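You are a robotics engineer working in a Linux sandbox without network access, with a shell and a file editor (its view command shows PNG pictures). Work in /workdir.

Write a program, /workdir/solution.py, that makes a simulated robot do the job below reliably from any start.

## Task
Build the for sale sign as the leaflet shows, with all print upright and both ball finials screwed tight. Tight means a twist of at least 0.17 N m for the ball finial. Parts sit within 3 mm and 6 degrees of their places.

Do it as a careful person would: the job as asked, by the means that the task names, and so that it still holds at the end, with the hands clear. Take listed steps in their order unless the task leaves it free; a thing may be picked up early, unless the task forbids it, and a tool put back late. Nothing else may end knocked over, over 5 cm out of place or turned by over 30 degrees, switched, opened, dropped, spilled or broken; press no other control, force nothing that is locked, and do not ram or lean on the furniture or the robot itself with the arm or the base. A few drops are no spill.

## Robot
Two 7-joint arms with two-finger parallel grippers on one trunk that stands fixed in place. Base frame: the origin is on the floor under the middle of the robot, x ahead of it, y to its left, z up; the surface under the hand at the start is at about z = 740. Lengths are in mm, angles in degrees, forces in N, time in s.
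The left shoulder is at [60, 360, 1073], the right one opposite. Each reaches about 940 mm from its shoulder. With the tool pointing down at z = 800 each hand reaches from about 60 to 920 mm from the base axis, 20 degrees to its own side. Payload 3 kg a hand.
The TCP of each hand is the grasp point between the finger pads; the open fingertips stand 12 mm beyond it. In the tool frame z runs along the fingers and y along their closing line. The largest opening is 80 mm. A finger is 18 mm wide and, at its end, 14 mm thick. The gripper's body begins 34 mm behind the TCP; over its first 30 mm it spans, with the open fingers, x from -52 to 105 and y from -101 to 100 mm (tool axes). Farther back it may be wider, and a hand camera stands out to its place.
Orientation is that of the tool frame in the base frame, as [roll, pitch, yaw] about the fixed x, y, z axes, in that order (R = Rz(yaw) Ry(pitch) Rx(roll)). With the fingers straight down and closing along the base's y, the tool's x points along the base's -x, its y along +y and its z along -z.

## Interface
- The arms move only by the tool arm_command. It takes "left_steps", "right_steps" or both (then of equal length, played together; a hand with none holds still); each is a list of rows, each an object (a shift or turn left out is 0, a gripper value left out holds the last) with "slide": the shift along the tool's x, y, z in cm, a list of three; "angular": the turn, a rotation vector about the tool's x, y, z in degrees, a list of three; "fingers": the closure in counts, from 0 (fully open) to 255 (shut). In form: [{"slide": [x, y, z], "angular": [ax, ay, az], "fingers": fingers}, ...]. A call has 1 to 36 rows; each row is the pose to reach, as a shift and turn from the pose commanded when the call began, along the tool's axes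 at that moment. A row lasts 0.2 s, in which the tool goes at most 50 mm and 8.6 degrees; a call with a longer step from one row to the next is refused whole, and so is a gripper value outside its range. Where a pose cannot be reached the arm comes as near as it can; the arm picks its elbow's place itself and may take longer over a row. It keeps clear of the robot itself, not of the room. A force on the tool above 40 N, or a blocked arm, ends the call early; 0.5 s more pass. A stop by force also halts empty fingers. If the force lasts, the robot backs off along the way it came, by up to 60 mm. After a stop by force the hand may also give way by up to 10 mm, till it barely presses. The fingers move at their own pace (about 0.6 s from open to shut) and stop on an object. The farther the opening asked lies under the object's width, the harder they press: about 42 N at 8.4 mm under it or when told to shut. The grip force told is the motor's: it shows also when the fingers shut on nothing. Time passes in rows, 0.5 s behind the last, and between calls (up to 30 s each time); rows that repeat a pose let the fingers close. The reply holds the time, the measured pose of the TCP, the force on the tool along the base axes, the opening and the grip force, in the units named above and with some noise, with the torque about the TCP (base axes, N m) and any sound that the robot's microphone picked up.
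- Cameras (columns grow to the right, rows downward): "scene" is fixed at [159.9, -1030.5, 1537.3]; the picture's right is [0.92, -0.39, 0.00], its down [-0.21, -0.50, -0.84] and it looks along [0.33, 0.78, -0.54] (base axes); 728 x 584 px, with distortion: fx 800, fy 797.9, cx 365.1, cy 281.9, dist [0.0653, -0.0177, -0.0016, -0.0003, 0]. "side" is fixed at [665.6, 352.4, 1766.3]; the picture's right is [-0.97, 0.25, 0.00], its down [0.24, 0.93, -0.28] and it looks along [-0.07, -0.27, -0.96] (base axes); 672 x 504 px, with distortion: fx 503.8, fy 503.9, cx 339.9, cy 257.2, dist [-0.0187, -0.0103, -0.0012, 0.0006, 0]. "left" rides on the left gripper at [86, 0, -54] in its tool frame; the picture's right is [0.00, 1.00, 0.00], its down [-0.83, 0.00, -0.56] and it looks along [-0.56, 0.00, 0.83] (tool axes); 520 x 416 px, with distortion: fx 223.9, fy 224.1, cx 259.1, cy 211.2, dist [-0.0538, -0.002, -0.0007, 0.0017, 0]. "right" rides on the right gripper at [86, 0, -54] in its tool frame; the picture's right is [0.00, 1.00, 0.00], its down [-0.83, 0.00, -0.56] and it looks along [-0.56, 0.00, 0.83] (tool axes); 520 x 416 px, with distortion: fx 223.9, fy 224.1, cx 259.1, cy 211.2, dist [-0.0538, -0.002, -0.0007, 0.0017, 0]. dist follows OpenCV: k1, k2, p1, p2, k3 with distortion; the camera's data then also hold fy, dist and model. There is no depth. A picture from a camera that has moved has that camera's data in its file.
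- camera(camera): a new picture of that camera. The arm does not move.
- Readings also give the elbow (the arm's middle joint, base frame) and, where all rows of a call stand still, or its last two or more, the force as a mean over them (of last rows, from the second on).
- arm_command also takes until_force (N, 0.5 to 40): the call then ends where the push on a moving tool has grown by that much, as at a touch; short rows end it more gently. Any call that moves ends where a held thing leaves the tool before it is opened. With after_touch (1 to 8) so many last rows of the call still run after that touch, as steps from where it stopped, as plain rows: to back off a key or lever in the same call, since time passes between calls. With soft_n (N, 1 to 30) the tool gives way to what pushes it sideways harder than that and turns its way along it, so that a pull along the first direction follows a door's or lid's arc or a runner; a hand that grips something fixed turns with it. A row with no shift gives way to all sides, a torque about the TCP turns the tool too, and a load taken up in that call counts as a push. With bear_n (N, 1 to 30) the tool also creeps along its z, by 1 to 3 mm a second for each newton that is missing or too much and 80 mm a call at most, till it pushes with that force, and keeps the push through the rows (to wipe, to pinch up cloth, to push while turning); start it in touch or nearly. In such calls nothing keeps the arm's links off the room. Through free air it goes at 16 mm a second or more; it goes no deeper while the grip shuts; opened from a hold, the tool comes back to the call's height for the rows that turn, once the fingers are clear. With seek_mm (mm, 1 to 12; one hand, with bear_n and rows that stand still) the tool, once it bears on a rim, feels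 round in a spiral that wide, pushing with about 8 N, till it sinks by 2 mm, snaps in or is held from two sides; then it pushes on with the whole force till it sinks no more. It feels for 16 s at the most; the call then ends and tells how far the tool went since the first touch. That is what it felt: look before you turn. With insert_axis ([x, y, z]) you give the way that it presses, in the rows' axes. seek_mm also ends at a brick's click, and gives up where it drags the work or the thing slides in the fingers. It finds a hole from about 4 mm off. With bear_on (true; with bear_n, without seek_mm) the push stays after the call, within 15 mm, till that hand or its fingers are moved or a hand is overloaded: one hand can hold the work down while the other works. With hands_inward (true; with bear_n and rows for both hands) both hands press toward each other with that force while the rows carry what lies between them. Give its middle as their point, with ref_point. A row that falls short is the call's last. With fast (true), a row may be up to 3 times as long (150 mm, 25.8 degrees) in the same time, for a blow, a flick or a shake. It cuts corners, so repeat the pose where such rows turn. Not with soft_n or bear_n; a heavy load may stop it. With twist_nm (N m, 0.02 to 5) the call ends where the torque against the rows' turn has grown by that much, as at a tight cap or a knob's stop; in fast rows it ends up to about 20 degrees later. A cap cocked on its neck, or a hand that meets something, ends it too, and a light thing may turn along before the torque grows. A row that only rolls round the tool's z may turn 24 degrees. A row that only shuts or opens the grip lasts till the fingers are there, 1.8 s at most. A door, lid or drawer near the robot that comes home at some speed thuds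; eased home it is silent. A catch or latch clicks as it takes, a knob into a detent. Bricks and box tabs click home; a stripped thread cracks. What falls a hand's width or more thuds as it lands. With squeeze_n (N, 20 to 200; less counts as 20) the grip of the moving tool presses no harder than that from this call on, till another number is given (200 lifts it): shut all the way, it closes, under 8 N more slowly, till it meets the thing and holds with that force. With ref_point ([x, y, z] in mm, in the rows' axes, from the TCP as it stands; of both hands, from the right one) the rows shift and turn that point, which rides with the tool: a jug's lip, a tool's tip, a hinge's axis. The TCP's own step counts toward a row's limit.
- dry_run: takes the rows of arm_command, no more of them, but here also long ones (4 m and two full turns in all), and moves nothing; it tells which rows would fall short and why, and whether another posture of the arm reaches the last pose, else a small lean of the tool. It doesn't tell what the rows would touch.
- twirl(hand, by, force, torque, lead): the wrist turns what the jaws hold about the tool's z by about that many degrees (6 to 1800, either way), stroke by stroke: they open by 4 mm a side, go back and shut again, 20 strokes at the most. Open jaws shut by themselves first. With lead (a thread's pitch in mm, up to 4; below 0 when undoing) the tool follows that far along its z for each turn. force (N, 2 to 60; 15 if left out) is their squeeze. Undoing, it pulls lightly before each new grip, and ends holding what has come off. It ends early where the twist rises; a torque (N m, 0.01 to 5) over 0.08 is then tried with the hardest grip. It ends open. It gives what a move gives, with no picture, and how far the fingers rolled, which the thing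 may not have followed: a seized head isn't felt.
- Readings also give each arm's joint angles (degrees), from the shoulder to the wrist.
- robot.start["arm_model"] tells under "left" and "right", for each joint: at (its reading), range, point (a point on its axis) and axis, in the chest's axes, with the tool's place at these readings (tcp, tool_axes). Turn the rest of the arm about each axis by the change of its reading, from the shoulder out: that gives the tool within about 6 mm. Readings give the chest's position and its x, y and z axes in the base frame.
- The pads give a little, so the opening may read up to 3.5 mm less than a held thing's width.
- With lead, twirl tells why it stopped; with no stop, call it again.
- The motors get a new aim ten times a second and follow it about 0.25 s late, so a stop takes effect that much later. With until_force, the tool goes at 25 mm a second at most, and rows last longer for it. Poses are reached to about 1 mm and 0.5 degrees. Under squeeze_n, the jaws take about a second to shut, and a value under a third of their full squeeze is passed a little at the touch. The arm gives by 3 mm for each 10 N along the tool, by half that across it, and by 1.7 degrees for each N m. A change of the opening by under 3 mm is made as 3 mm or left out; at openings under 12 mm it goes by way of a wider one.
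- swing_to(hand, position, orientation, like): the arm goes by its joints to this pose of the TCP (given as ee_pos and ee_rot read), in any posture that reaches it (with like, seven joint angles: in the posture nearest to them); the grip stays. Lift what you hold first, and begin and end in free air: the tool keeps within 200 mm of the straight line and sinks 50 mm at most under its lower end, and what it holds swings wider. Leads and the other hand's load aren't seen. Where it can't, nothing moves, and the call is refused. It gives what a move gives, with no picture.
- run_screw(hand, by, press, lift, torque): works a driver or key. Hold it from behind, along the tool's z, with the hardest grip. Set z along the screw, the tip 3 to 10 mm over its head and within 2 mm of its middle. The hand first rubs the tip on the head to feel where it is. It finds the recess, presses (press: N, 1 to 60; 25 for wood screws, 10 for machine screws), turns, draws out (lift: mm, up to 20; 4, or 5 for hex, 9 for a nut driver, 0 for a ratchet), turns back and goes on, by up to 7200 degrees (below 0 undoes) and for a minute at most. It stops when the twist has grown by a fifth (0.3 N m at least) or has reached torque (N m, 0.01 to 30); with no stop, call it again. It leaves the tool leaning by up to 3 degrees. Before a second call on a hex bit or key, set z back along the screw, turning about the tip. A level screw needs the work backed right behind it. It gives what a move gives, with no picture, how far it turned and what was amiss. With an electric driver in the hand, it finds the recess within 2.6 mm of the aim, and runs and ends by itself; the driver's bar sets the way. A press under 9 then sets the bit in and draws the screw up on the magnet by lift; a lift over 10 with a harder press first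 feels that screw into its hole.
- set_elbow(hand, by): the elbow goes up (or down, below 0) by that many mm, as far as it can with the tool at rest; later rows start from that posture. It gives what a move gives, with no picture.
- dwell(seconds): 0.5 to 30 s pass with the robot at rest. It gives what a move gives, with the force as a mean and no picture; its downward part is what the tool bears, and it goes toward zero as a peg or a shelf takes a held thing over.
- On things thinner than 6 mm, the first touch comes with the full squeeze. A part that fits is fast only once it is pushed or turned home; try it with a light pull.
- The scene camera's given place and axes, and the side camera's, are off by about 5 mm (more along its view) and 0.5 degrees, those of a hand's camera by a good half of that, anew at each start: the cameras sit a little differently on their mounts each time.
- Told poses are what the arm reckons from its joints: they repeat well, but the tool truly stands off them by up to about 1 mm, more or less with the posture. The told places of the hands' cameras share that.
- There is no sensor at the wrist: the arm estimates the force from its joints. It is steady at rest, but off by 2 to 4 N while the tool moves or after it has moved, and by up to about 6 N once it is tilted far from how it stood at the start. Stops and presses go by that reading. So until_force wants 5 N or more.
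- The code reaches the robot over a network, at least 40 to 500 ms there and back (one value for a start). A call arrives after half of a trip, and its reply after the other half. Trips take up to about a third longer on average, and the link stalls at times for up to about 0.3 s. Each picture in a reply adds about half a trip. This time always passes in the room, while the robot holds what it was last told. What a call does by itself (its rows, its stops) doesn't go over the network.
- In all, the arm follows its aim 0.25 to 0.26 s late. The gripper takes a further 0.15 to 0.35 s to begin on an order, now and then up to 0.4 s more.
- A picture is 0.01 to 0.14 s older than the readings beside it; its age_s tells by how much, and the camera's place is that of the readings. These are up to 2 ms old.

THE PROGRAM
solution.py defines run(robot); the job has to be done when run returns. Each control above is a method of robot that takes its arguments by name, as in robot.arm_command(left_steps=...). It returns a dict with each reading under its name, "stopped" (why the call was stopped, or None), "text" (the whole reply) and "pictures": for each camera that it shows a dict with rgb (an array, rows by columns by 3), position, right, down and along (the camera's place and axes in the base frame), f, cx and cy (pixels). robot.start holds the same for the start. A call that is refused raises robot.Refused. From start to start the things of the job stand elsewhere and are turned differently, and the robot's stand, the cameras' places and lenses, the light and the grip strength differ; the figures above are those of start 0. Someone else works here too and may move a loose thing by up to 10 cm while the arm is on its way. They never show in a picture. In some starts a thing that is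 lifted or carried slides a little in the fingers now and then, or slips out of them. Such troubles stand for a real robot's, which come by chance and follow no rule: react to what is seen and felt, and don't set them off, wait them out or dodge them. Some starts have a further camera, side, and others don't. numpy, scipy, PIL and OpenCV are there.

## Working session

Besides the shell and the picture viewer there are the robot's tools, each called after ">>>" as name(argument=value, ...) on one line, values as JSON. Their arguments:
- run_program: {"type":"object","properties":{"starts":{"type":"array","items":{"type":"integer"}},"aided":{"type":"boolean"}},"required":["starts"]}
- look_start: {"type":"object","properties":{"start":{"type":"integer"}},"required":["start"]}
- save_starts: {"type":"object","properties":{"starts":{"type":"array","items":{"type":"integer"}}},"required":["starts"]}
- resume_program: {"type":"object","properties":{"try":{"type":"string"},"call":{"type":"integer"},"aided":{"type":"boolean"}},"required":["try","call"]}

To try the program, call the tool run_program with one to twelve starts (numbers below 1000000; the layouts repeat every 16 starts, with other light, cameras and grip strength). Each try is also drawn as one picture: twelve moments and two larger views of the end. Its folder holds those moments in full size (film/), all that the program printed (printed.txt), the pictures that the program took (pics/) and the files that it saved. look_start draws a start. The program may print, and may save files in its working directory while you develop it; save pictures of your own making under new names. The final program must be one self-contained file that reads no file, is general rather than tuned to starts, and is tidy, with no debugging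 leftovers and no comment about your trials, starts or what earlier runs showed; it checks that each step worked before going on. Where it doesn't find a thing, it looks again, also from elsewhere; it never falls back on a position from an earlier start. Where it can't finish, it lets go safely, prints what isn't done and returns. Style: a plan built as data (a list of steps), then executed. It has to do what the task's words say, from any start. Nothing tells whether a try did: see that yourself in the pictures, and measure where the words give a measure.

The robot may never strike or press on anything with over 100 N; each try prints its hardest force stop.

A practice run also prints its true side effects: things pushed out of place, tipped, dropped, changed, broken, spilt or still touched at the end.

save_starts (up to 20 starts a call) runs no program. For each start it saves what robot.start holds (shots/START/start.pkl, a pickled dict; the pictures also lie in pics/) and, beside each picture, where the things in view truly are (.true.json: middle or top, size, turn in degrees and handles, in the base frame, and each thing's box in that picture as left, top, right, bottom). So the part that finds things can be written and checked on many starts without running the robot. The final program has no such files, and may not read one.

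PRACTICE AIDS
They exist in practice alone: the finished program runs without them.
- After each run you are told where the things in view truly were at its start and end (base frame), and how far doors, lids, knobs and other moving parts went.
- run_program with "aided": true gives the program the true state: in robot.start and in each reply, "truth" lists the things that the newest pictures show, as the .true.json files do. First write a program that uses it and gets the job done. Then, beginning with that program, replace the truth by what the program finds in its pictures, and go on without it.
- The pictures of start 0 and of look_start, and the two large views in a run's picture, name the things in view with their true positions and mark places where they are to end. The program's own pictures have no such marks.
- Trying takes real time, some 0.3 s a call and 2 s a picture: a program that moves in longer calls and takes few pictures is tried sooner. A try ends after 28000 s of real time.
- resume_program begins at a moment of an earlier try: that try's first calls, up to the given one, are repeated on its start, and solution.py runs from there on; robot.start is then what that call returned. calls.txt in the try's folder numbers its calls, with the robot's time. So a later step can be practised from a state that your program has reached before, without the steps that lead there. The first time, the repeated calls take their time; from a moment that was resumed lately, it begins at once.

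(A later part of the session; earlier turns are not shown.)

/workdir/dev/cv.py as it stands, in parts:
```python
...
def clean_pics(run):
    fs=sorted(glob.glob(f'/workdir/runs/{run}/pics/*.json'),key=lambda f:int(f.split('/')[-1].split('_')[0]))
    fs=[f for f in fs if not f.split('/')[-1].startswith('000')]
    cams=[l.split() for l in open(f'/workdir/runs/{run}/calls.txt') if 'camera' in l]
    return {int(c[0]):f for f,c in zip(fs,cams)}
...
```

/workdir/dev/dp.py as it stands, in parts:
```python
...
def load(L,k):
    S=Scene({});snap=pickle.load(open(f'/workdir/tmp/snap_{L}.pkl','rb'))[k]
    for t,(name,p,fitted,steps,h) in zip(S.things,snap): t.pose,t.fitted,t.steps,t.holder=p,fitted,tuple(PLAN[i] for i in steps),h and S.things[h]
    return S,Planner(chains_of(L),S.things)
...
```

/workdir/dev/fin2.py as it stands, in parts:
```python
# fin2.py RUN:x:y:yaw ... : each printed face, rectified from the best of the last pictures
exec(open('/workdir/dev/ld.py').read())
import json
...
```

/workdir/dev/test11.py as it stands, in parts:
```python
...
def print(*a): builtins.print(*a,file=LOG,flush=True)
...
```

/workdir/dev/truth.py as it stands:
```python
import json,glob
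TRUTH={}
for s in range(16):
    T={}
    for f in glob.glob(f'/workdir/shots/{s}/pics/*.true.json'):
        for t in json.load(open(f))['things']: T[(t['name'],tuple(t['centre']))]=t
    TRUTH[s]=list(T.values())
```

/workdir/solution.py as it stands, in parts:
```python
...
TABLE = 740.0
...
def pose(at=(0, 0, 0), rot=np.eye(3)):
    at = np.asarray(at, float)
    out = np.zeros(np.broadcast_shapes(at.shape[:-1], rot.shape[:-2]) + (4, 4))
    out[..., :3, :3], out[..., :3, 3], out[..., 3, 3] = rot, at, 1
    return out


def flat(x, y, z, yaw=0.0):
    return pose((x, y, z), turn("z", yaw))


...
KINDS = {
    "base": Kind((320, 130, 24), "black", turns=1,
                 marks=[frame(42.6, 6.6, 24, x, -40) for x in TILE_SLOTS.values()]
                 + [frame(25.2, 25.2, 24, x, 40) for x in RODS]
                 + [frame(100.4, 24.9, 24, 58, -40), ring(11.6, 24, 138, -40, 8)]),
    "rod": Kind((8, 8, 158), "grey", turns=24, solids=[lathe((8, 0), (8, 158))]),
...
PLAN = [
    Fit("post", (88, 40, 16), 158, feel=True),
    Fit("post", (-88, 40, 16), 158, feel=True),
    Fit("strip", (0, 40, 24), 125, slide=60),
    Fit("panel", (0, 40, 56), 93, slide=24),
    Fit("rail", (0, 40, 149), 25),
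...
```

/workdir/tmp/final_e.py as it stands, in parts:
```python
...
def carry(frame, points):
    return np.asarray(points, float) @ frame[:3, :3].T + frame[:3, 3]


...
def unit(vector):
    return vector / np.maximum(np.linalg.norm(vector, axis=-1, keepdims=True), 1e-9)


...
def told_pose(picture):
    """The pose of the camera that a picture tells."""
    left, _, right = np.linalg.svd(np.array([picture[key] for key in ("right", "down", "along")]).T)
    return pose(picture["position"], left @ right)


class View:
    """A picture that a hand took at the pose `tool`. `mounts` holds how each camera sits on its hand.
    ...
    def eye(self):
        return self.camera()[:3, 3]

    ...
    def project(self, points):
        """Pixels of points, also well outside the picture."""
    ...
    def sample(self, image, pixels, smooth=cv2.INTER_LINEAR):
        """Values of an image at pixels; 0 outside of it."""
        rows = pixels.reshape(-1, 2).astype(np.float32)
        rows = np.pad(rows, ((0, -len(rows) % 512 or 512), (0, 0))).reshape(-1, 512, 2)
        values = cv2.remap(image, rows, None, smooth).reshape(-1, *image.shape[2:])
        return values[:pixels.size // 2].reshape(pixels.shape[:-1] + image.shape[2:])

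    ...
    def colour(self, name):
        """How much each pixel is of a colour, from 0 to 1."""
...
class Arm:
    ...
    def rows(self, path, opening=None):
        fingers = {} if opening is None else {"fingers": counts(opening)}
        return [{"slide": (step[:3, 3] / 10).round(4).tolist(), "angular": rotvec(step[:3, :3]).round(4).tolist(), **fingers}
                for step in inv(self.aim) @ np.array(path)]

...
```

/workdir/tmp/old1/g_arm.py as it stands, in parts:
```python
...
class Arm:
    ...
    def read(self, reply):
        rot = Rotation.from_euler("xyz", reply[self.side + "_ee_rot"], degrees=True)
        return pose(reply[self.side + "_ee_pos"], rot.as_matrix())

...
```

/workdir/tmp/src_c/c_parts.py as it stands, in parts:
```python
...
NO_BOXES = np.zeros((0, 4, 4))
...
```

>>> run_program(starts=[236,237,238,239,240,241,242,243,244,245])

```text
start 236: the program ran to its end; ended at 1923 s after 754 calls; force stops 0; side effects: none; picture: runs/066_start236/film.png
truly, at the start (base frame, mm): sign base middle [669.0, -6.0, 827.0], turned -165.0 degrees; phone strip middle [650.0, 222.0, 762.0], turned -96.0 degrees; for sale panel middle [710.0, 216.0, 792.0], turned -96.0 degrees; open house plate middle [591.0, 228.0, 765.0], turned -96.0 degrees; green feature tile middle [525.0, 175.0, 769.0], turned -96.0 degrees; teal feature tile middle [537.0, 294.0, 769.0], turned -96.0 degrees; orange feature tile middle [531.0, 234.0, 769.0], turned -96.0 degrees; grooved post middle [797.0, -264.0, 816.0], turned -93.0 degrees; grooved post middle [791.0, -383.0, 816.0], turned -93.0 degrees; top rail middle [417.0, -120.0, 747.0], turned 109.0 degrees; card holder middle [755.0, -171.0, 757.0], turned -5.0 degrees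; business card pack middle [568.0, -370.0, 765.0], turned 175.0 degrees; desk pen middle [794.0, -323.0, 806.0], turned -93.0 degrees; ball finial middle [460.0, 115.0, 752.0], turned -161.0 degrees; ball finial middle [549.0, -269.0, 752.0], turned -76.0 degrees; slotted panel holder middle [620.0, 225.0, 750.0], turned -96.0 degrees
truly, at the end (base frame, mm): sign base middle [641.0, -67.0, 827.0], turned -136.0 degrees; phone strip middle [668.0, -95.0, 780.0], turned -136.0 degrees; for sale panel middle [669.0, -95.0, 842.0], turned -136.0 degrees; open house plate middle [669.0, -96.0, 913.0], turned 45.0 degrees; green feature tile middle [704.0, 51.0, 775.0], turned -135.0 degrees; teal feature tile middle [669.0, 16.0, 775.0], turned -136.0 degrees; orange feature tile middle [633.0, -19.0, 775.0], turned -135.0 degrees; grooved post middle [606.0, -157.0, 822.0], turned 44.0 degrees; grooved post middle [732.0, -34.0, 822.0], turned -136.0 degrees; top rail middle [669.0, -95.0, 896.0], turned 44.0 degrees; card holder middle [571.0, -79.0, 773.0], turned -136.0 degrees; business card pack middle [572.0, -78.0, 786.0], turned 45.0 degrees; desk pen middle [515.0, -135.0, 804.0], turned 90.0 degrees; ball finial middle [732.0, -34.0, 922.0], turned 138.0 degrees; ball finial middle [606.0, -158.0, 922.0], turned -11.0 degrees; fan blade middle [530.0, -588.0, 766.0], turned 90.0 degrees

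start 237: the program ran to its end; ended at 2297 s after 859 calls; force stops 0; side effects: none; picture: runs/066_start237/film.png
truly, at the start (base frame, mm): sign base middle [753.0, -53.0, 827.0], turned 92.0 degrees; phone strip middle [546.0, 115.0, 762.0], turned -106.0 degrees; for sale panel middle [604.0, 99.0, 792.0], turned -106.0 degrees; open house plate middle [489.0, 132.0, 765.0], turned -106.0 degrees; green feature tile middle [415.0, 90.0, 769.0], turned -106.0 degrees; teal feature tile middle [447.0, 205.0, 769.0], turned -106.0 degrees; orange feature tile middle [431.0, 148.0, 769.0], turned -106.0 degrees; grooved post middle [783.0, -312.0, 816.0], turned -90.0 degrees; grooved post middle [782.0, -432.0, 816.0], turned -90.0 degrees; top rail middle [560.0, -117.0, 747.0], turned 33.0 degrees; card holder middle [430.0, -336.0, 757.0], turned -63.0 degrees; business card pack middle [418.0, -240.0, 765.0], turned 146.0 degrees; desk pen middle [782.0, -372.0, 806.0], turned -90.0 degrees; ball finial middle [572.0, -269.0, 752.0], turned -63.0 degrees; ball finial middle [635.0, -231.0, 752.0], turned -36.0 degrees; slotted panel holder middle [517.0, 123.0, 750.0], turned -106.0 degrees
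truly, at the end (base frame, mm): sign base middle [725.0, -55.0, 827.0], turned 91.0 degrees; phone strip middle [685.0, -56.0, 780.0], turned 91.0 degrees; for sale panel middle [686.0, -55.0, 842.0], turned -89.0 degrees; open house plate middle [685.0, -57.0, 913.0], turned -89.0 degrees; green feature tile middle [768.0, -182.0, 775.0], turned 91.0 degrees; teal feature tile middle [767.0, -132.0, 775.0], turned -88.0 degrees; orange feature tile middle [766.0, -82.0, 775.0], turned -89.0 degrees; grooved post middle [683.0, 32.0, 822.0], turned -88.0 degrees; grooved post middle [687.0, -144.0, 822.0], turned 91.0 degrees; top rail middle [685.0, -57.0, 896.0], turned 91.0 degrees; card holder middle [764.0, 4.0, 773.0], turned -89.0 degrees; business card pack middle [765.0, 4.0, 786.0], turned 91.0 degrees; desk pen middle [763.0, 83.0, 804.0], turned -59.0 degrees; ball finial middle [683.0, 32.0, 922.0], turned -71.0 degrees; ball finial middle [687.0, -144.0, 922.0], turned -161.0 degrees; fan blade middle [530.0, -588.0, 766.0], turned 90.0 degrees

start 238: the program ran to its end; ended at 1873 s after 749 calls; force stops 0; side effects: none; picture: runs/066_start238/film.png
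truly, at the start (base frame, mm): sign base middle [685.0, -123.0, 827.0], turned -93.0 degrees; phone strip middle [672.0, 209.0, 762.0], turned -117.0 degrees; for sale panel middle [726.0, 182.0, 792.0], turned -117.0 degrees; open house plate middle [619.0, 237.0, 765.0], turned -117.0 degrees; green feature tile middle [538.0, 210.0, 769.0], turned -117.0 degrees; teal feature tile middle [593.0, 317.0, 769.0], turned -117.0 degrees; orange feature tile middle [565.0, 264.0, 769.0], turned -117.0 degrees; grooved post middle [770.0, -330.0, 816.0], turned -90.0 degrees; grooved post middle [770.0, -450.0, 816.0], turned -90.0 degrees; top rail middle [460.0, -95.0, 747.0], turned 150.0 degrees; card holder middle [574.0, -357.0, 757.0], turned -90.0 degrees; business card pack middle [451.0, -404.0, 765.0], turned 174.0 degrees; desk pen middle [770.0, -390.0, 806.0], turned -90.0 degrees; ball finial middle [485.0, -320.0, 752.0], turned -142.0 degrees; ball finial middle [876.0, -354.0, 752.0], turned -20.0 degrees; slotted panel holder middle [646.0, 223.0, 750.0], turned -117.0 degrees
truly, at the end (base frame, mm): sign base middle [685.0, -123.0, 827.0], turned -93.0 degrees; phone strip middle [724.0, -126.0, 780.0], turned -93.0 degrees; for sale panel middle [724.0, -125.0, 842.0], turned -93.0 degrees; open house plate middle [725.0, -126.0, 913.0], turned -92.0 degrees; green feature tile middle [650.0, 6.0, 775.0], turned -92.0 degrees; teal feature tile middle [648.0, -44.0, 775.0], turned -93.0 degrees; orange feature tile middle [646.0, -93.0, 775.0], turned -92.0 degrees; grooved post middle [729.0, -37.0, 822.0], turned 88.0 degrees; grooved post middle [720.0, -213.0, 822.0], turned 87.0 degrees; top rail middle [725.0, -126.0, 896.0], turned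 87.0 degrees; card holder middle [642.0, -179.0, 773.0], turned 87.0 degrees; business card pack middle [643.0, -179.0, 786.0], turned 87.0 degrees; desk pen middle [638.0, -259.0, 804.0], turned -169.0 degrees; ball finial middle [729.0, -37.0, 922.0], turned -109.0 degrees; ball finial middle [720.0, -213.0, 922.0], turned 91.0 degrees; fan blade middle [530.0, -638.0, 766.0], turned 90.0 degrees

start 239: the program ran to its end; ended at 1901 s after 771 calls; force stops 0; side effects: none; picture: runs/066_start239/film.png
truly, at the start (base frame, mm): sign base middle [696.0, -101.0, 827.0], turned -87.0 degrees; phone strip middle [802.0, 181.0, 762.0], turned -92.0 degrees; for sale panel middle [862.0, 179.0, 792.0], turned -92.0 degrees; open house plate middle [742.0, 183.0, 765.0], turned -92.0 degrees; green feature tile middle [680.0, 125.0, 769.0], turned -92.0 degrees; teal feature tile middle [684.0, 245.0, 769.0], turned -92.0 degrees; orange feature tile middle [682.0, 185.0, 769.0], turned -92.0 degrees; grooved post middle [811.0, -318.0, 816.0], turned -92.0 degrees; grooved post middle [807.0, -438.0, 816.0], turned -92.0 degrees; top rail middle [528.0, 31.0, 747.0], turned 89.0 degrees; card holder middle [693.0, -466.0, 757.0], turned 107.0 degrees; business card pack middle [487.0, -278.0, 765.0], turned 10.0 degrees; desk pen middle [809.0, -378.0, 806.0], turned -92.0 degrees; ball finial middle [612.0, -425.0, 752.0], turned -5.0 degrees; ball finial middle [580.0, -112.0, 752.0], turned -40.0 degrees; slotted panel holder middle [772.0, 182.0, 750.0], turned -92.0 degrees
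truly, at the end (base frame, mm): sign base middle [695.0, -101.0, 827.0], turned -87.0 degrees; phone strip middle [735.0, -99.0, 780.0], turned -87.0 degrees; for sale panel middle [735.0, -99.0, 842.0], turned -87.0 degrees; open house plate middle [736.0, -99.0, 913.0], turned -87.0 degrees; green feature tile middle [649.0, 24.0, 775.0], turned -87.0 degrees; teal feature tile middle [651.0, -25.0, 775.0], turned -88.0 degrees; orange feature tile middle [654.0, -75.0, 775.0], turned 93.0 degrees; grooved post middle [731.0, -11.0, 822.0], turned 93.0 degrees; grooved post middle [740.0, -186.0, 822.0], turned 93.0 degrees; top rail middle [736.0, -99.0, 896.0], turned 93.0 degrees; card holder middle [658.0, -161.0, 773.0], turned -87.0 degrees; business card pack middle [659.0, -161.0, 786.0], turned -87.0 degrees; desk pen middle [662.0, -240.0, 804.0], turned -72.0 degrees; ball finial middle [731.0, -11.0, 922.0], turned 177.0 degrees; ball finial middle [740.0, -187.0, 922.0], turned -88.0 degrees; fan blade middle [580.0, -638.0, 766.0], turned 90.0 degrees
Setback: the finial is not where it was.

start 240: the program ran to its end; ended at 2225 s after 924 calls; force stops 0; side effects: none; picture: runs/066_start240/film.png
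truly, at the start (base frame, mm): sign base middle [638.0, -2.0, 827.0], turned -90.0 degrees; phone strip middle [718.0, 334.0, 762.0], turned -91.0 degrees; for sale panel middle [778.0, 333.0, 792.0], turned -91.0 degrees; open house plate middle [658.0, 335.0, 765.0], turned -91.0 degrees; green feature tile middle [597.0, 276.0, 769.0], turned -91.0 degrees; teal feature tile middle [599.0, 396.0, 769.0], turned -91.0 degrees; orange feature tile middle [598.0, 336.0, 769.0], turned -91.0 degrees; grooved post middle [776.0, -229.0, 816.0], turned -94.0 degrees; grooved post middle [768.0, -348.0, 816.0], turned -94.0 degrees; top rail middle [509.0, 93.0, 747.0], turned -81.0 degrees; card holder middle [777.0, -77.0, 757.0], turned 16.0 degrees; business card pack middle [642.0, -411.0, 765.0], turned -8.0 degrees; desk pen middle [772.0, -288.0, 806.0], turned -94.0 degrees; ball finial middle [499.0, -233.0, 752.0], turned 46.0 degrees; ball finial middle [765.0, -173.0, 752.0], turned 178.0 degrees; slotted panel holder middle [688.0, 335.0, 750.0], turned -91.0 degrees
truly, at the end (base frame, mm): sign base middle [638.0, -2.0, 827.0], turned -90.0 degrees; phone strip middle [678.0, -2.0, 780.0], turned -90.0 degrees; for sale panel middle [678.0, -2.0, 842.0], turned -90.0 degrees; open house plate middle [678.0, -2.0, 913.0], turned -90.0 degrees; green feature tile middle [597.0, 125.0, 775.0], turned -89.0 degrees; teal feature tile middle [597.0, 75.0, 775.0], turned -90.0 degrees; orange feature tile middle [597.0, 25.0, 775.0], turned -89.0 degrees; grooved post middle [677.0, 86.0, 822.0], turned -90.0 degrees; grooved post middle [678.0, -90.0, 822.0], turned -90.0 degrees; top rail middle [678.0, -2.0, 896.0], turned -90.0 degrees; card holder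 middle [598.0, -61.0, 773.0], turned 90.0 degrees; business card pack middle [599.0, -60.0, 786.0], turned 90.0 degrees; desk pen middle [598.0, -140.0, 804.0], turned -19.0 degrees; ball finial middle [678.0, -90.0, 922.0], turned -72.0 degrees; ball finial middle [677.0, 86.0, 922.0], turned -131.0 degrees; fan blade middle [530.0, -538.0, 766.0], turned 90.0 degrees
Setback: the pen does not sit in its seat.
Setback: the pen does not sit in its seat.

start 241: the program ran to its end; ended at 2085 s after 880 calls; force stops 0; side effects: none; picture: runs/066_start241/film.png
truly, at the start (base frame, mm): sign base middle [735.0, -86.0, 827.0], turned -91.0 degrees; phone strip middle [812.0, 299.0, 762.0], turned -66.0 degrees; for sale panel middle [867.0, 323.0, 792.0], turned -66.0 degrees; open house plate middle [758.0, 274.0, 765.0], turned -66.0 degrees; green feature tile middle [728.0, 194.0, 769.0], turned -66.0 degrees; teal feature tile middle [678.0, 303.0, 769.0], turned -66.0 degrees; orange feature tile middle [703.0, 249.0, 769.0], turned -66.0 degrees; grooved post middle [811.0, -302.0, 816.0], turned -95.0 degrees; grooved post middle [799.0, -421.0, 816.0], turned -95.0 degrees; top rail middle [533.0, 148.0, 747.0], turned 89.0 degrees; card holder middle [618.0, -179.0, 757.0], turned -111.0 degrees; business card pack middle [448.0, -336.0, 765.0], turned 69.0 degrees; desk pen middle [805.0, -361.0, 806.0], turned -95.0 degrees; ball finial middle [835.0, -120.0, 752.0], turned 100.0 degrees; ball finial middle [496.0, -255.0, 752.0], turned -146.0 degrees; slotted panel holder middle [785.0, 286.0, 750.0], turned -66.0 degrees
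truly, at the end (base frame, mm): sign base middle [643.0, -145.0, 827.0], turned -91.0 degrees; phone strip middle [683.0, -145.0, 780.0], turned -91.0 degrees; for sale panel middle [683.0, -145.0, 842.0], turned -91.0 degrees; open house plate middle [683.0, -145.0, 913.0], turned -91.0 degrees; green feature tile middle [605.0, -17.0, 775.0], turned -91.0 degrees; teal feature tile middle [604.0, -67.0, 775.0], turned -91.0 degrees; orange feature tile middle [604.0, -116.0, 775.0], turned 89.0 degrees; grooved post middle [681.0, -233.0, 822.0], turned 89.0 degrees; grooved post middle [685.0, -58.0, 822.0], turned -91.0 degrees; top rail middle [684.0, -145.0, 896.0], turned 89.0 degrees; card holder middle [602.0, -202.0, 773.0], turned -91.0 degrees; business card pack middle [601.0, -202.0, 786.0], turned -91.0 degrees; desk pen middle [601.0, -282.0, 804.0], turned 119.0 degrees; ball finial middle [682.0, -233.0, 922.0], turned 165.0 degrees; ball finial middle [684.0, -57.0, 922.0], turned 43.0 degrees; fan blade middle [630.0, -588.0, 766.0], turned 90.0 degrees

start 242: the program ran to its end; ended at 2290 s after 940 calls; force stops 0; side effects: none; picture: runs/066_start242/film.png
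truly, at the start (base frame, mm): sign base middle [622.0, -79.0, 827.0], turned -91.0 degrees; phone strip middle [708.0, 208.0, 762.0], turned -97.0 degrees; for sale panel middle [767.0, 201.0, 792.0], turned -97.0 degrees; open house plate middle [648.0, 216.0, 765.0], turned -97.0 degrees; green feature tile middle [581.0, 164.0, 769.0], turned -97.0 degrees; teal feature tile middle [596.0, 283.0, 769.0], turned -97.0 degrees; orange feature tile middle [589.0, 223.0, 769.0], turned -97.0 degrees; grooved post middle [737.0, -290.0, 816.0], turned -82.0 degrees; grooved post middle [754.0, -409.0, 816.0], turned -82.0 degrees; top rail middle [450.0, -85.0, 747.0], turned -94.0 degrees; card holder middle [453.0, -296.0, 757.0], turned 108.0 degrees; business card pack middle [752.0, 6.0, 765.0], turned -132.0 degrees; desk pen middle [746.0, -350.0, 806.0], turned -82.0 degrees; ball finial middle [351.0, -347.0, 752.0], turned -130.0 degrees; ball finial middle [567.0, -443.0, 752.0], turned -134.0 degrees; post holder middle [746.0, -350.0, 754.0], turned -82.0 degrees
truly, at the end (base frame, mm): sign base middle [622.0, -79.0, 827.0], turned -91.0 degrees; phone strip middle [662.0, -80.0, 780.0], turned -91.0 degrees; for sale panel middle [662.0, -81.0, 842.0], turned -91.0 degrees; open house plate middle [661.0, -80.0, 913.0], turned -91.0 degrees; green feature tile middle [584.0, 50.0, 775.0], turned -91.0 degrees; teal feature tile middle [583.0, 0.0, 775.0], turned -91.0 degrees; orange feature tile middle [582.0, -50.0, 775.0], turned -92.0 degrees; grooved post middle [660.0, -168.0, 822.0], turned 89.0 degrees; grooved post middle [663.0, 8.0, 822.0], turned -91.0 degrees; top rail middle [662.0, -80.0, 896.0], turned -91.0 degrees; card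 holder middle [581.0, -136.0, 773.0], turned 89.0 degrees; business card pack middle [581.0, -137.0, 786.0], turned -91.0 degrees; desk pen middle [579.0, -217.0, 804.0], turned -76.0 degrees; ball finial middle [663.0, 8.0, 922.0], turned -73.0 degrees; ball finial middle [660.0, -168.0, 922.0], turned -57.0 degrees; fan blade middle [530.0, -638.0, 766.0], turned 90.0 degrees
Setback: the part has slipped out of the right hand.
Setback: the finial is not where it was.
Setback: the part has slipped out of the right hand.

start 243: the program ran to its end; ended at 2173 s after 844 calls; force stops 0; side effects: none; picture: runs/066_start243/film.png
truly, at the start (base frame, mm): sign base middle [513.0, -30.0, 827.0], turned 118.0 degrees; phone strip middle [717.0, 278.0, 762.0], turned -104.0 degrees; for sale panel middle [775.0, 263.0, 792.0], turned -104.0 degrees; open house plate middle [659.0, 293.0, 765.0], turned -104.0 degrees; green feature tile middle [586.0, 250.0, 769.0], turned -104.0 degrees; teal feature tile middle [616.0, 366.0, 769.0], turned -104.0 degrees; orange feature tile middle [601.0, 308.0, 769.0], turned -104.0 degrees; grooved post middle [834.0, -263.0, 816.0], turned -113.0 degrees; grooved post middle [788.0, -374.0, 816.0], turned -113.0 degrees; top rail middle [775.0, -52.0, 747.0], turned 89.0 degrees; card holder middle [541.0, -323.0, 757.0], turned 68.0 degrees; business card pack middle [696.0, -12.0, 765.0], turned 108.0 degrees; desk pen middle [811.0, -318.0, 806.0], turned -113.0 degrees; ball finial middle [609.0, -375.0, 752.0], turned 114.0 degrees; ball finial middle [706.0, -257.0, 752.0], turned -55.0 degrees; slotted panel holder middle [688.0, 286.0, 750.0], turned -104.0 degrees
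truly, at the end (base frame, mm): sign base middle [512.0, -31.0, 827.0], turned 118.0 degrees; phone strip middle [477.0, -49.0, 780.0], turned -62.0 degrees; for sale panel middle [476.0, -51.0, 842.0], turned -62.0 degrees; open house plate middle [477.0, -51.0, 913.0], turned 118.0 degrees; green feature tile middle [607.0, -126.0, 775.0], turned -62.0 degrees; teal feature tile middle [583.0, -82.0, 775.0], turned -62.0 degrees; orange feature tile middle [560.0, -38.0, 775.0], turned 118.0 degrees; grooved post middle [517.0, -128.0, 822.0], turned -62.0 degrees; grooved post middle [436.0, 28.0, 822.0], turned -62.0 degrees; top rail middle [477.0, -50.0, 896.0], turned 118.0 degrees; card holder middle [520.0, 39.0, 773.0], turned -63.0 degrees; business card pack middle [521.0, 39.0, 786.0], turned -62.0 degrees; desk pen middle [483.0, 110.0, 804.0], turned -48.0 degrees; ball finial middle [436.0, 28.0, 922.0], turned 30.0 degrees; ball finial middle [517.0, -128.0, 922.0], turned -25.0 degrees; fan blade middle [530.0, -538.0, 766.0], turned 90.0 degrees
Setback: the part has slipped out of the left hand.
Setback: the rail is not where it was.
Setback: the part has slipped out of the right hand.

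start 244: the program ran to its end; ended at 2063 s after 820 calls; force stops 0; side effects: none; picture: runs/066_start244/film.png
truly, at the start (base frame, mm): sign base middle [578.0, -13.0, 827.0], turned -171.0 degrees; phone strip middle [766.0, 286.0, 762.0], turned -88.0 degrees; for sale panel middle [826.0, 288.0, 792.0], turned -88.0 degrees; open house plate middle [707.0, 284.0, 765.0], turned -88.0 degrees; green feature tile middle [649.0, 222.0, 769.0], turned -88.0 degrees; teal feature tile middle [644.0, 342.0, 769.0], turned -88.0 degrees; orange feature tile middle [647.0, 282.0, 769.0], turned -88.0 degrees; grooved post middle [771.0, -180.0, 816.0], turned -78.0 degrees; grooved post middle [797.0, -297.0, 816.0], turned -78.0 degrees; top rail middle [560.0, -241.0, 747.0], turned -76.0 degrees; card holder middle [870.0, 32.0, 757.0], turned -118.0 degrees; business card pack middle [574.0, -461.0, 765.0], turned 82.0 degrees; desk pen middle [784.0, -238.0, 806.0], turned -78.0 degrees; ball finial middle [848.0, -424.0, 752.0], turned -137.0 degrees; ball finial middle [652.0, -249.0, 752.0], turned 37.0 degrees; post holder middle [784.0, -239.0, 754.0], turned -78.0 degrees
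truly, at the end (base frame, mm): sign base middle [549.0, -13.0, 827.0], turned -157.0 degrees; phone strip middle [566.0, -50.0, 780.0], turned 24.0 degrees; for sale panel middle [565.0, -50.0, 842.0], turned -157.0 degrees; open house plate middle [565.0, -50.0, 913.0], turned 23.0 degrees; green feature tile middle [651.0, 74.0, 775.0], turned 23.0 degrees; teal feature tile middle [605.0, 54.0, 775.0], turned -157.0 degrees; orange feature tile middle [559.0, 35.0, 775.0], turned -157.0 degrees; grooved post middle [484.0, -85.0, 822.0], turned 24.0 degrees; grooved post middle [646.0, -15.0, 822.0], turned 23.0 degrees; top rail middle [565.0, -50.0, 896.0], turned -157.0 degrees; card holder middle [480.0, 0.0, 773.0], turned -157.0 degrees; business card pack middle [480.0, 0.0, 786.0], turned 23.0 degrees; desk pen middle [407.0, -31.0, 804.0], turned -128.0 degrees; ball finial middle [646.0, -15.0, 922.0], turned -154.0 degrees; ball finial middle [484.0, -85.0, 922.0], turned -19.0 degrees; fan blade middle [630.0, -588.0, 766.0], turned 90.0 degrees
Setback: the pen does not sit in its seat.

start 245: the program ran to its end; ended at 2211 s after 843 calls; force stops 0; side effects: none; picture: runs/066_start245/film.png
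truly, at the start (base frame, mm): sign base middle [800.0, -96.0, 827.0], turned 68.0 degrees; phone strip middle [770.0, 214.0, 762.0], turned -80.0 degrees; for sale panel middle [829.0, 225.0, 792.0], turned -80.0 degrees; open house plate middle [711.0, 203.0, 765.0], turned -80.0 degrees; green feature tile middle [663.0, 133.0, 769.0], turned -80.0 degrees; teal feature tile middle [642.0, 251.0, 769.0], turned -80.0 degrees; orange feature tile middle [652.0, 192.0, 769.0], turned -80.0 degrees; grooved post middle [881.0, -328.0, 816.0], turned -83.0 degrees; grooved post middle [896.0, -448.0, 816.0], turned -83.0 degrees; top rail middle [520.0, -91.0, 747.0], turned 27.0 degrees; card holder middle [506.0, -288.0, 757.0], turned -117.0 degrees; business card pack middle [636.0, -378.0, 765.0], turned 159.0 degrees; desk pen middle [889.0, -388.0, 806.0], turned -83.0 degrees; ball finial middle [756.0, -322.0, 752.0], turned -91.0 degrees; ball finial middle [656.0, -454.0, 752.0], turned -109.0 degrees; slotted panel holder middle [741.0, 208.0, 750.0], turned -80.0 degrees
truly, at the end (base frame, mm): sign base middle [712.0, -96.0, 827.0], turned 82.0 degrees; phone strip middle [672.0, -91.0, 780.0], turned -98.0 degrees; for sale panel middle [672.0, -90.0, 842.0], turned -98.0 degrees; open house plate middle [672.0, -90.0, 913.0], turned -98.0 degrees; green feature tile middle [733.0, -228.0, 775.0], turned -98.0 degrees; teal feature tile middle [741.0, -178.0, 775.0], turned -98.0 degrees; orange feature tile middle [747.0, -129.0, 775.0], turned 82.0 degrees; grooved post middle [685.0, -3.0, 822.0], turned -98.0 degrees; grooved post middle [660.0, -178.0, 822.0], turned 82.0 degrees; top rail middle [672.0, -91.0, 896.0], turned 82.0 degrees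; card holder middle [759.0, -44.0, 773.0], turned 82.0 degrees; business card pack middle [760.0, -44.0, 786.0], turned 82.0 degrees; desk pen middle [770.0, 36.0, 804.0], turned -84.0 degrees; ball finial middle [660.0, -177.0, 922.0], turned -53.0 degrees; ball finial middle [684.0, -3.0, 922.0], turned -68.0 degrees; fan blade middle [630.0, -638.0, 766.0], turned 90.0 degrees
```

```bash
cd /workdir && cat > tmp/chk.py <<'E'
exec(open('/workdir/dev/ld.py').read())
# base; strip panel plate green teal orange post post rail holder pack pen finial finial  (x,y,z,yaw)
R={236:"641 -67 -136|668 -95 780 -136|669 -95 842 -136|669 -96 913 45|704 51 775 -135|669 16 775 -136|633 -19 775 -135|606 -157 822 44|732 -34 822 -136|669 -95 896 44|571 -79 773 -136|572 -78 786 45|515 -135 804 90|732 -34 922 138|606 -158 922 -11",
237:"725 -55 91|685 -56 780 91|686 -55 842 -89|685 -57 913 -89|768 -182 775 91|767 -132 775 -88|766 -82 775 -89|683 32 822 -88|687 -144 822 91|685 -57 896 91|764 4 773 -89|765 4 786 91|763 83 804 -59|683 32 922 -71|687 -144 922 -161",
238:"685 -123 -93|724 -126 780 -93|724 -125 842 -93|725 -126 913 -92|650 6 775 -92|648 -44 775 -93|646 -93 775 -92|729 -37 822 88|720 -213 822 87|725 -126 896 87|642 -179 773 87|643 -179 786 87|638 -259 804 -169|729 -37 922 -109|720 -213 922 91",
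239:"695 -101 -87|735 -99 780 -87|735 -99 842 -87|736 -99 913 -87|649 24 775 -87|651 -25 775 -88|654 -75 775 93|731 -11 822 93|740 -186 822 93|736 -99 896 93|658 -161 773 -87|659 -161 786 -87|662 -240 804 -72|731 -11 922 177|740 -187 922 -88",
240:"638 -2 -90|678 -2 780 -90|678 -2 842 -90|678 -2 913 -90|597 125 775 -89|597 75 775 -90|597 25 775 -89|677 86 822 -90|678 -90 822 -90|678 -2 896 -90|598 -61 773 90|599 -60 786 90|598 -140 804 -19|678 -90 922 -72|677 86 922 -131",
241:"643 -145 -91|683 -145 780 -91|683 -145 842 -91|683 -145 913 -91|605 -17 775 -91|604 -67 775 -91|604 -116 775 89|681 -233 822 89|685 -58 822 -91|684 -145 896 89|602 -202 773 -91|601 -202 786 -91|601 -282 804 119|682 -233 922 165|684 -57 922 43",
242:"622 -79 -91|662 -80 780 -91|662 -81 842 -91|661 -80 913 -91|584 50 775 -91|583 0 775 -91|582 -50 775 -92|660 -168 822 89|663 8 822 -91|662 -80 896 -91|581 -136 773 89|581 -137 786 -91|579 -217 804 -76|663 8 922 -73|660 -168 922 -57",
243:"512 -31 118|477 -49 780 -62|476 -51 842 -62|477 -51 913 118|607 -126 775 -62|583 -82 775 -62|560 -38 775 118|517 -128 822 -62|436 28 822 -62|477 -50 896 118|520 39 773 -63|521 39 786 -62|483 110 804 -48|436 28 922 30|517 -128 922 -25",
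244:"549 -13 -157|566 -50 780 24|565 -50 842 -157|565 -50 913 23|651 74 775 23|605 54 775 -157|559 35 775 -157|484 -85 822 24|646 -15 822 23|565 -50 896 -157|480 0 773 -157|480 0 786 23|407 -31 804 -128|646 -15 922 -154|484 -85 922 -19",
245:"712 -96 82|672 -91 780 -98|672 -90 842 -98|672 -90 913 -98|733 -228 775 -98|741 -178 775 -98|747 -129 775 82|685 -3 822 -98|660 -178 822 82|672 -91 896 82|759 -44 773 82|760 -44 786 82|770 36 804 -84|660 -177 922 -53|684 -3 922 -68"}
N='strip,panel,plate,green tile,teal tile,orange tile,post,post,rail,holder,pack,pen,finial,finial'.split(',')
for s,t in R.items():
    v=[list(map(float,p.split())) for p in t.split('|')];B=flat(v[0][0],v[0][1],TABLE,v[0][2]);out=[]
    for n,(x,y,z,yaw) in zip(N,v[1:]):
        k=KINDS[n];d=min(np.linalg.norm((B@pose(st.seat)@k.centre)[:3,3]-(x,y,z)) for st in PLAN if st.part==n and (n!='finial' or isinstance(st,Screw)))
        out.append((d,n,0 if k.round else abs((yaw-v[0][2]+90)%180-90)))
    print(s,'worst mm',round(max(out)[0],1),max(out)[1],'worst deg',max(o[2] for o in out))
print(' '.join(f'066_start{s}:'+t.split('|')[0].replace(' ',':') for s,t in R.items()),file=open('/workdir/tmp/args.txt','w'))
E
python3 tmp/chk.py; grep -c "fingers slip" runs/066_*/printed.txt | tr '\n' ' '; python3 dev/fin2.py $(cat tmp/args.txt); cmp solution.py runs/066_start240/solution.py && echo same
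```

```text
236 worst mm 15.6 pen worst deg 1.0
237 worst mm 15.5 pen worst deg 1.0
238 worst mm 15.5 pen worst deg 1.0
239 worst mm 15.5 pen worst deg 1.0
240 worst mm 15.5 pen worst deg 1.0
241 worst mm 15.5 pen worst deg 0.0
242 worst mm 15.5 pen worst deg 1.0
243 worst mm 15.5 pen worst deg 1.0
244 worst mm 15.5 pen worst deg 1.0
245 worst mm 15.5 pen worst deg 0.0
runs/066_start236/printed.txt:0 runs/066_start237/printed.txt:0 runs/066_start238/printed.txt:0 runs/066_start239/printed.txt:0 runs/066_start240/printed.txt:0 runs/066_start241/printed.txt:0 runs/066_start242/printed.txt:0 runs/066_start243/printed.txt:0 runs/066_start244/printed.txt:0 runs/066_start245/printed.txt:0 same
```

View /workdir/tmp/s.png

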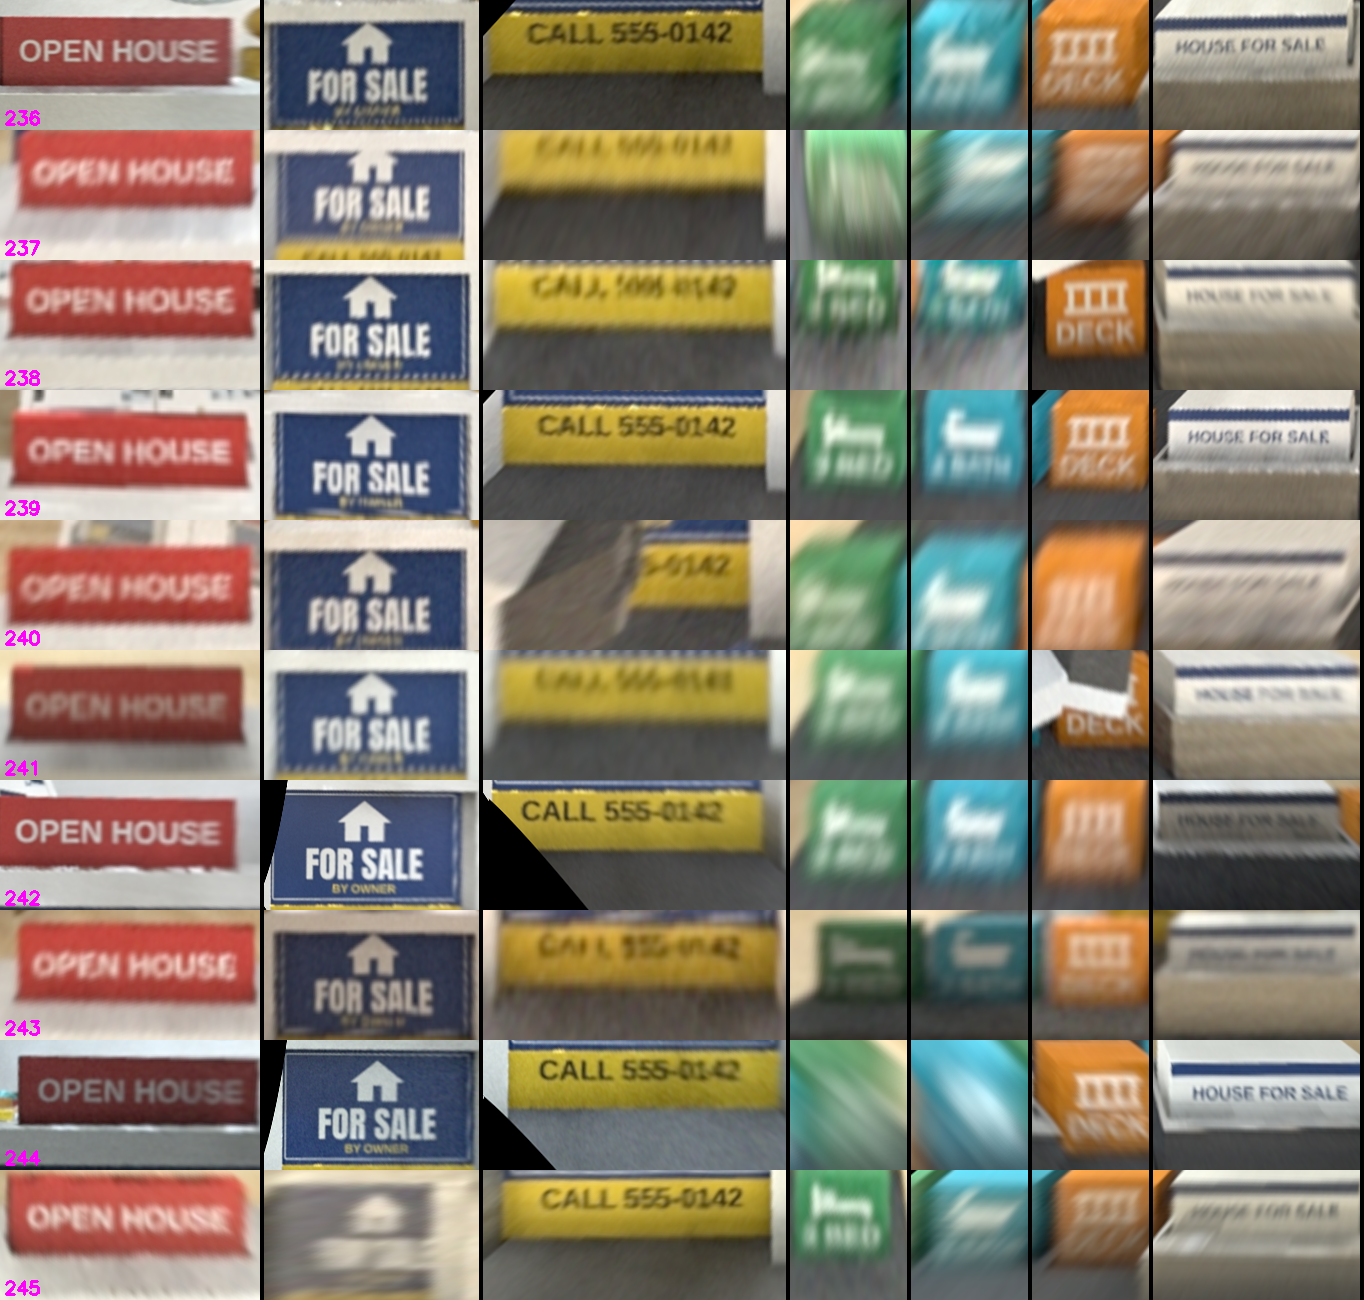

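```bash
cd /workdir && grep -n '"pen"' src/c_parts.py | cut -c1-220; grep -n "PEN_TIP\|tip" src/c_parts.py | head -8 | cut -c1-200; sed -i "s/(B@pose(st.seat)@k.centre)\[:3,3\]-(x,y,z)/(B@pose(st.seat)@k.centre)[:3,3]-(x,y,z+15.5*(n=='pen'))/" tmp/chk.py && python3 tmp/chk.py
cat > tmp/til.py <<'E'
exec(open('/workdir/dev/ld.py').read())
import json
F=[('green tile',(-128,-40,12)),('teal tile',(-78,-40,12)),('orange tile',(-28,-40,12))];rows=[]
for a in sys.argv[1:]:
    run,x,y,yaw=a.split(':');B=flat(float(x),float(y),TABLE,float(yaw))
    fs=sorted(glob.glob(f'/workdir/runs/{run}/pics/*.json'),key=lambda f:int(f.split('/')[-1].split('_')[0]))[-70:];V=[]
    for f in fs:
        j=json.load(open(f));j['rgb']=cv2.imread(f[:-5]+'.png')[...,::-1].copy();V.append(View(j,'a',told_pose(j),{'a':np.eye(4)},NO_BOXES))
    row=[]
    for n,s in F:
        w,d,h=KINDS[n].size;k=2.3;c=[]
        for v in V:
            for sense in(1,-1):
                g=np.stack(np.meshgrid(sense*np.arange(-w/2-4,w/2+4,1/k),[-sense*d/2],h+5-np.arange(125)/k,indexing='ij'),-1)[:,0].swapaxes(0,1)
                P=carry(B@pose(s),g);e=v.eye()-P.mean((0,1));px=v.project(P)
                share=v.sample(v.colour(KINDS[n].colour),px[15:85,12:-12]).mean()
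                c.append((share**3*(-sense*unit(e)@B[:3,1])/np.linalg.norm(e),v,px))
        _,v,px=max(c,key=lambda q:q[0]);im=v.sample(v.rgb,px,cv2.INTER_CUBIC).clip(0,255);row.append((255*(im/im.max())**.75).astype(np.uint8))
    row=np.ascontiguousarray(np.hstack(row+[np.zeros((125,8,3),np.uint8)])[...,::-1]);cv2.putText(row,run[-3:],(4,120),0,.5,(255,0,255),2);rows.append(row)
while len(rows)%3: rows.append(rows[0]*0)
cv2.imwrite('/workdir/tmp/s.png',np.vstack([np.hstack(rows[i:i+3]) for i in range(0,len(rows),3)]))
E
python3 tmp/til.py $(cat tmp/args.txt)
```

```text
185:    "pen": Kind((11, 11, 89), "navy", turns=24, solids=[lathe((10.5, 0), (11, 19), (9, 86.5), (6, 88.5))], stands=False,
193:KEPT = {"post": ("stand", 10), "pen": ("stand", 37),
253:    Fit("pen", (138, -40, 35), 20, feel=True),
86:    shift = np.multiply.outer(opening, (0, 0.5, 0))
142:    shiny: whether it mirrors other colours. extra: the boxes of what juts out of it. tip: how its point below the foot looks.
146:    def __init__(self, size, colour, turns=2, solids=None, marks=(), ink=(), extra=(), tip=None, neck=None, stands=True,
153:        self.neck, self.stands, self.shiny, self.tip = neck or size[2], stands, shiny, tip
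187:                tip=Kind((11, 11, 31), "grey", turns=24, solids=[lathe((11, 0), (10.5, -21), (2, -31))], shiny=True)),
236 worst mm 1.4 pen worst deg 1.0
237 worst mm 1.6 plate worst deg 1.0
238 worst mm 2.0 green tile worst deg 1.0
239 worst mm 1.5 plate worst deg 1.0
240 worst mm 1.4 teal tile worst deg 1.0
241 worst mm 1.4 pack worst deg 0.0
242 worst mm 1.4 plate worst deg 1.0
243 worst mm 1.6 plate worst deg 1.0
244 worst mm 1.5 pack worst deg 1.0
245 worst mm 1.2 pen worst deg 0.0
```

View /workdir/tmp/s.png

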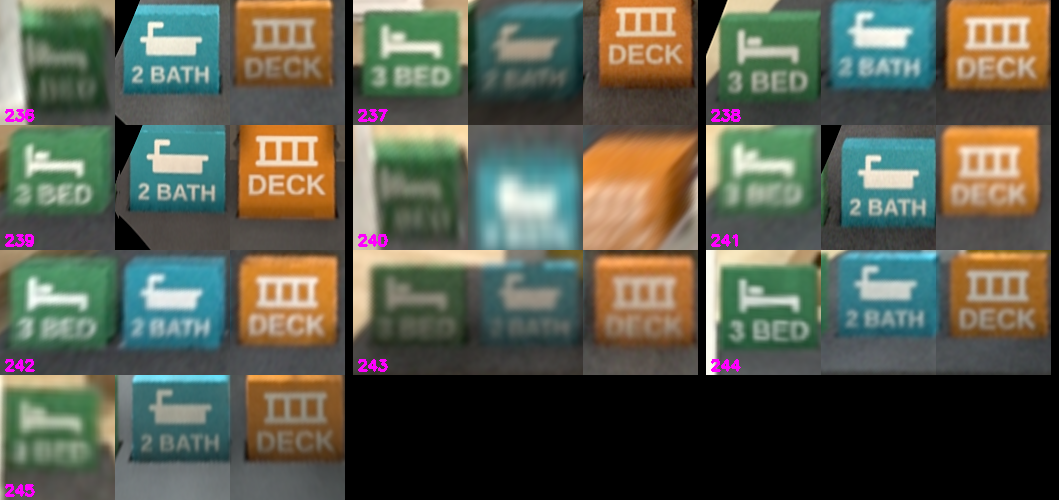

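```bash
cd /workdir && sed -i 's/\[-70:\]/[-230:]/' tmp/til.py && python3 tmp/til.py 066_start240:638:-2:-90 && python3 -c "
import cv2,numpy as np
a=cv2.imread('tmp/s.png')[:, :350];a=cv2.resize(a,(1280,457));f=cv2.imread('runs/066_start240/film.png')[600:]
cv2.imwrite('tmp/s2.png',np.vstack([a,f]))"; grep -n -i "DEV\|log(\|debug\|trial\b\|earlier run\|start [0-9]\|truth\|open(\|import " solution.py | cut -c1-150; cmp solution.py runs/066_start245/solution.py && echo "same as tried"; cat runs/066_*/printed.txt | sort | uniq -c
```

```text
5:import contextlib
6:import copy
7:import functools
8:import itertools
9:from collections import Counter, namedtuple
11:import cv2
12:import numpy as np
13:from scipy import ndimage
14:from scipy.spatial.transform import Rotation
1219:        red, green, blue = np.moveaxis(np.log(self.rgb + 8), -1, 0)
1625:    """The pose near a spot at which a part covers most of its colour, found by trial and refinement; and how well."""
same as tried
      2 Setback: the finial is not where it was.
      1 Setback: the part has slipped out of the left hand.
      3 Setback: the part has slipped out of the right hand.
      3 Setback: the pen does not sit in its seat.
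      1 Setback: the rail is not where it was.
```

View /workdir/tmp/s2.png

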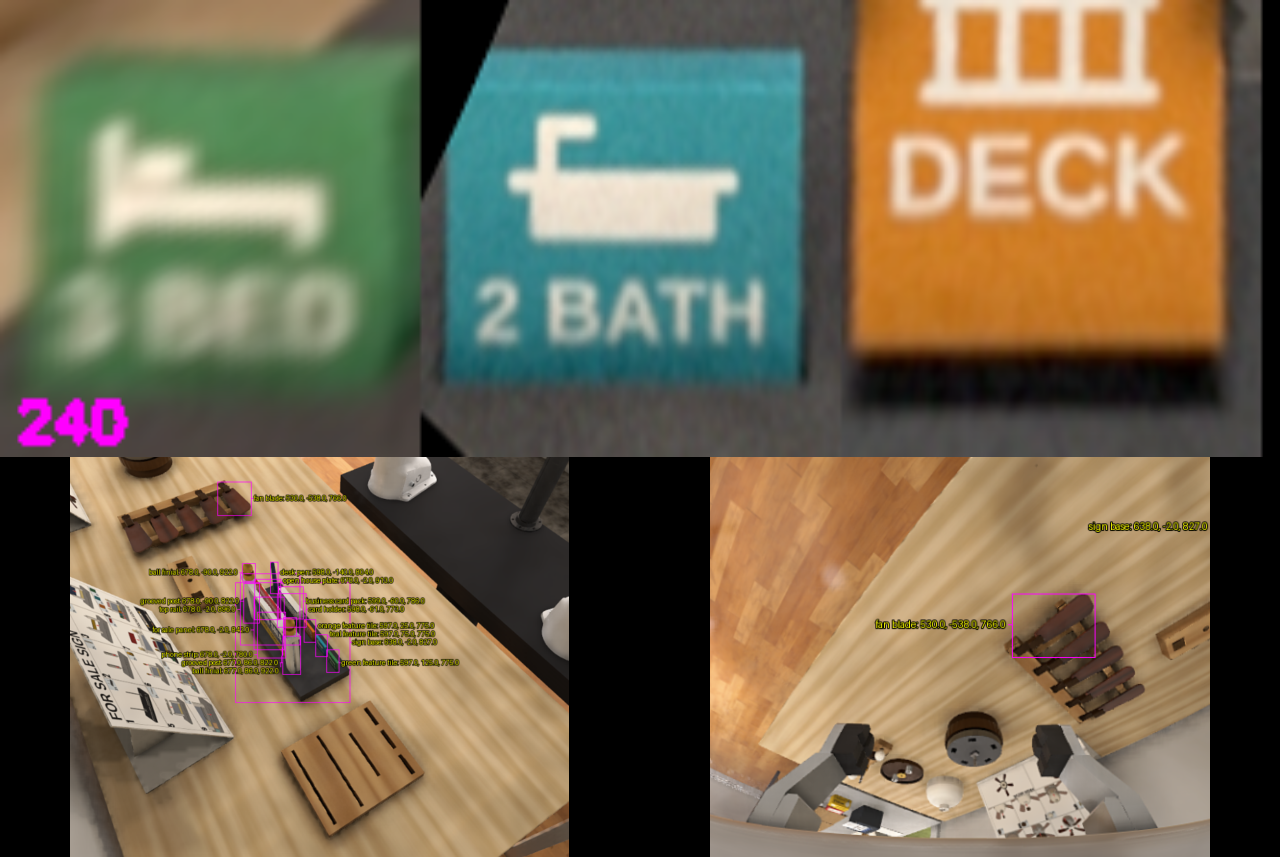

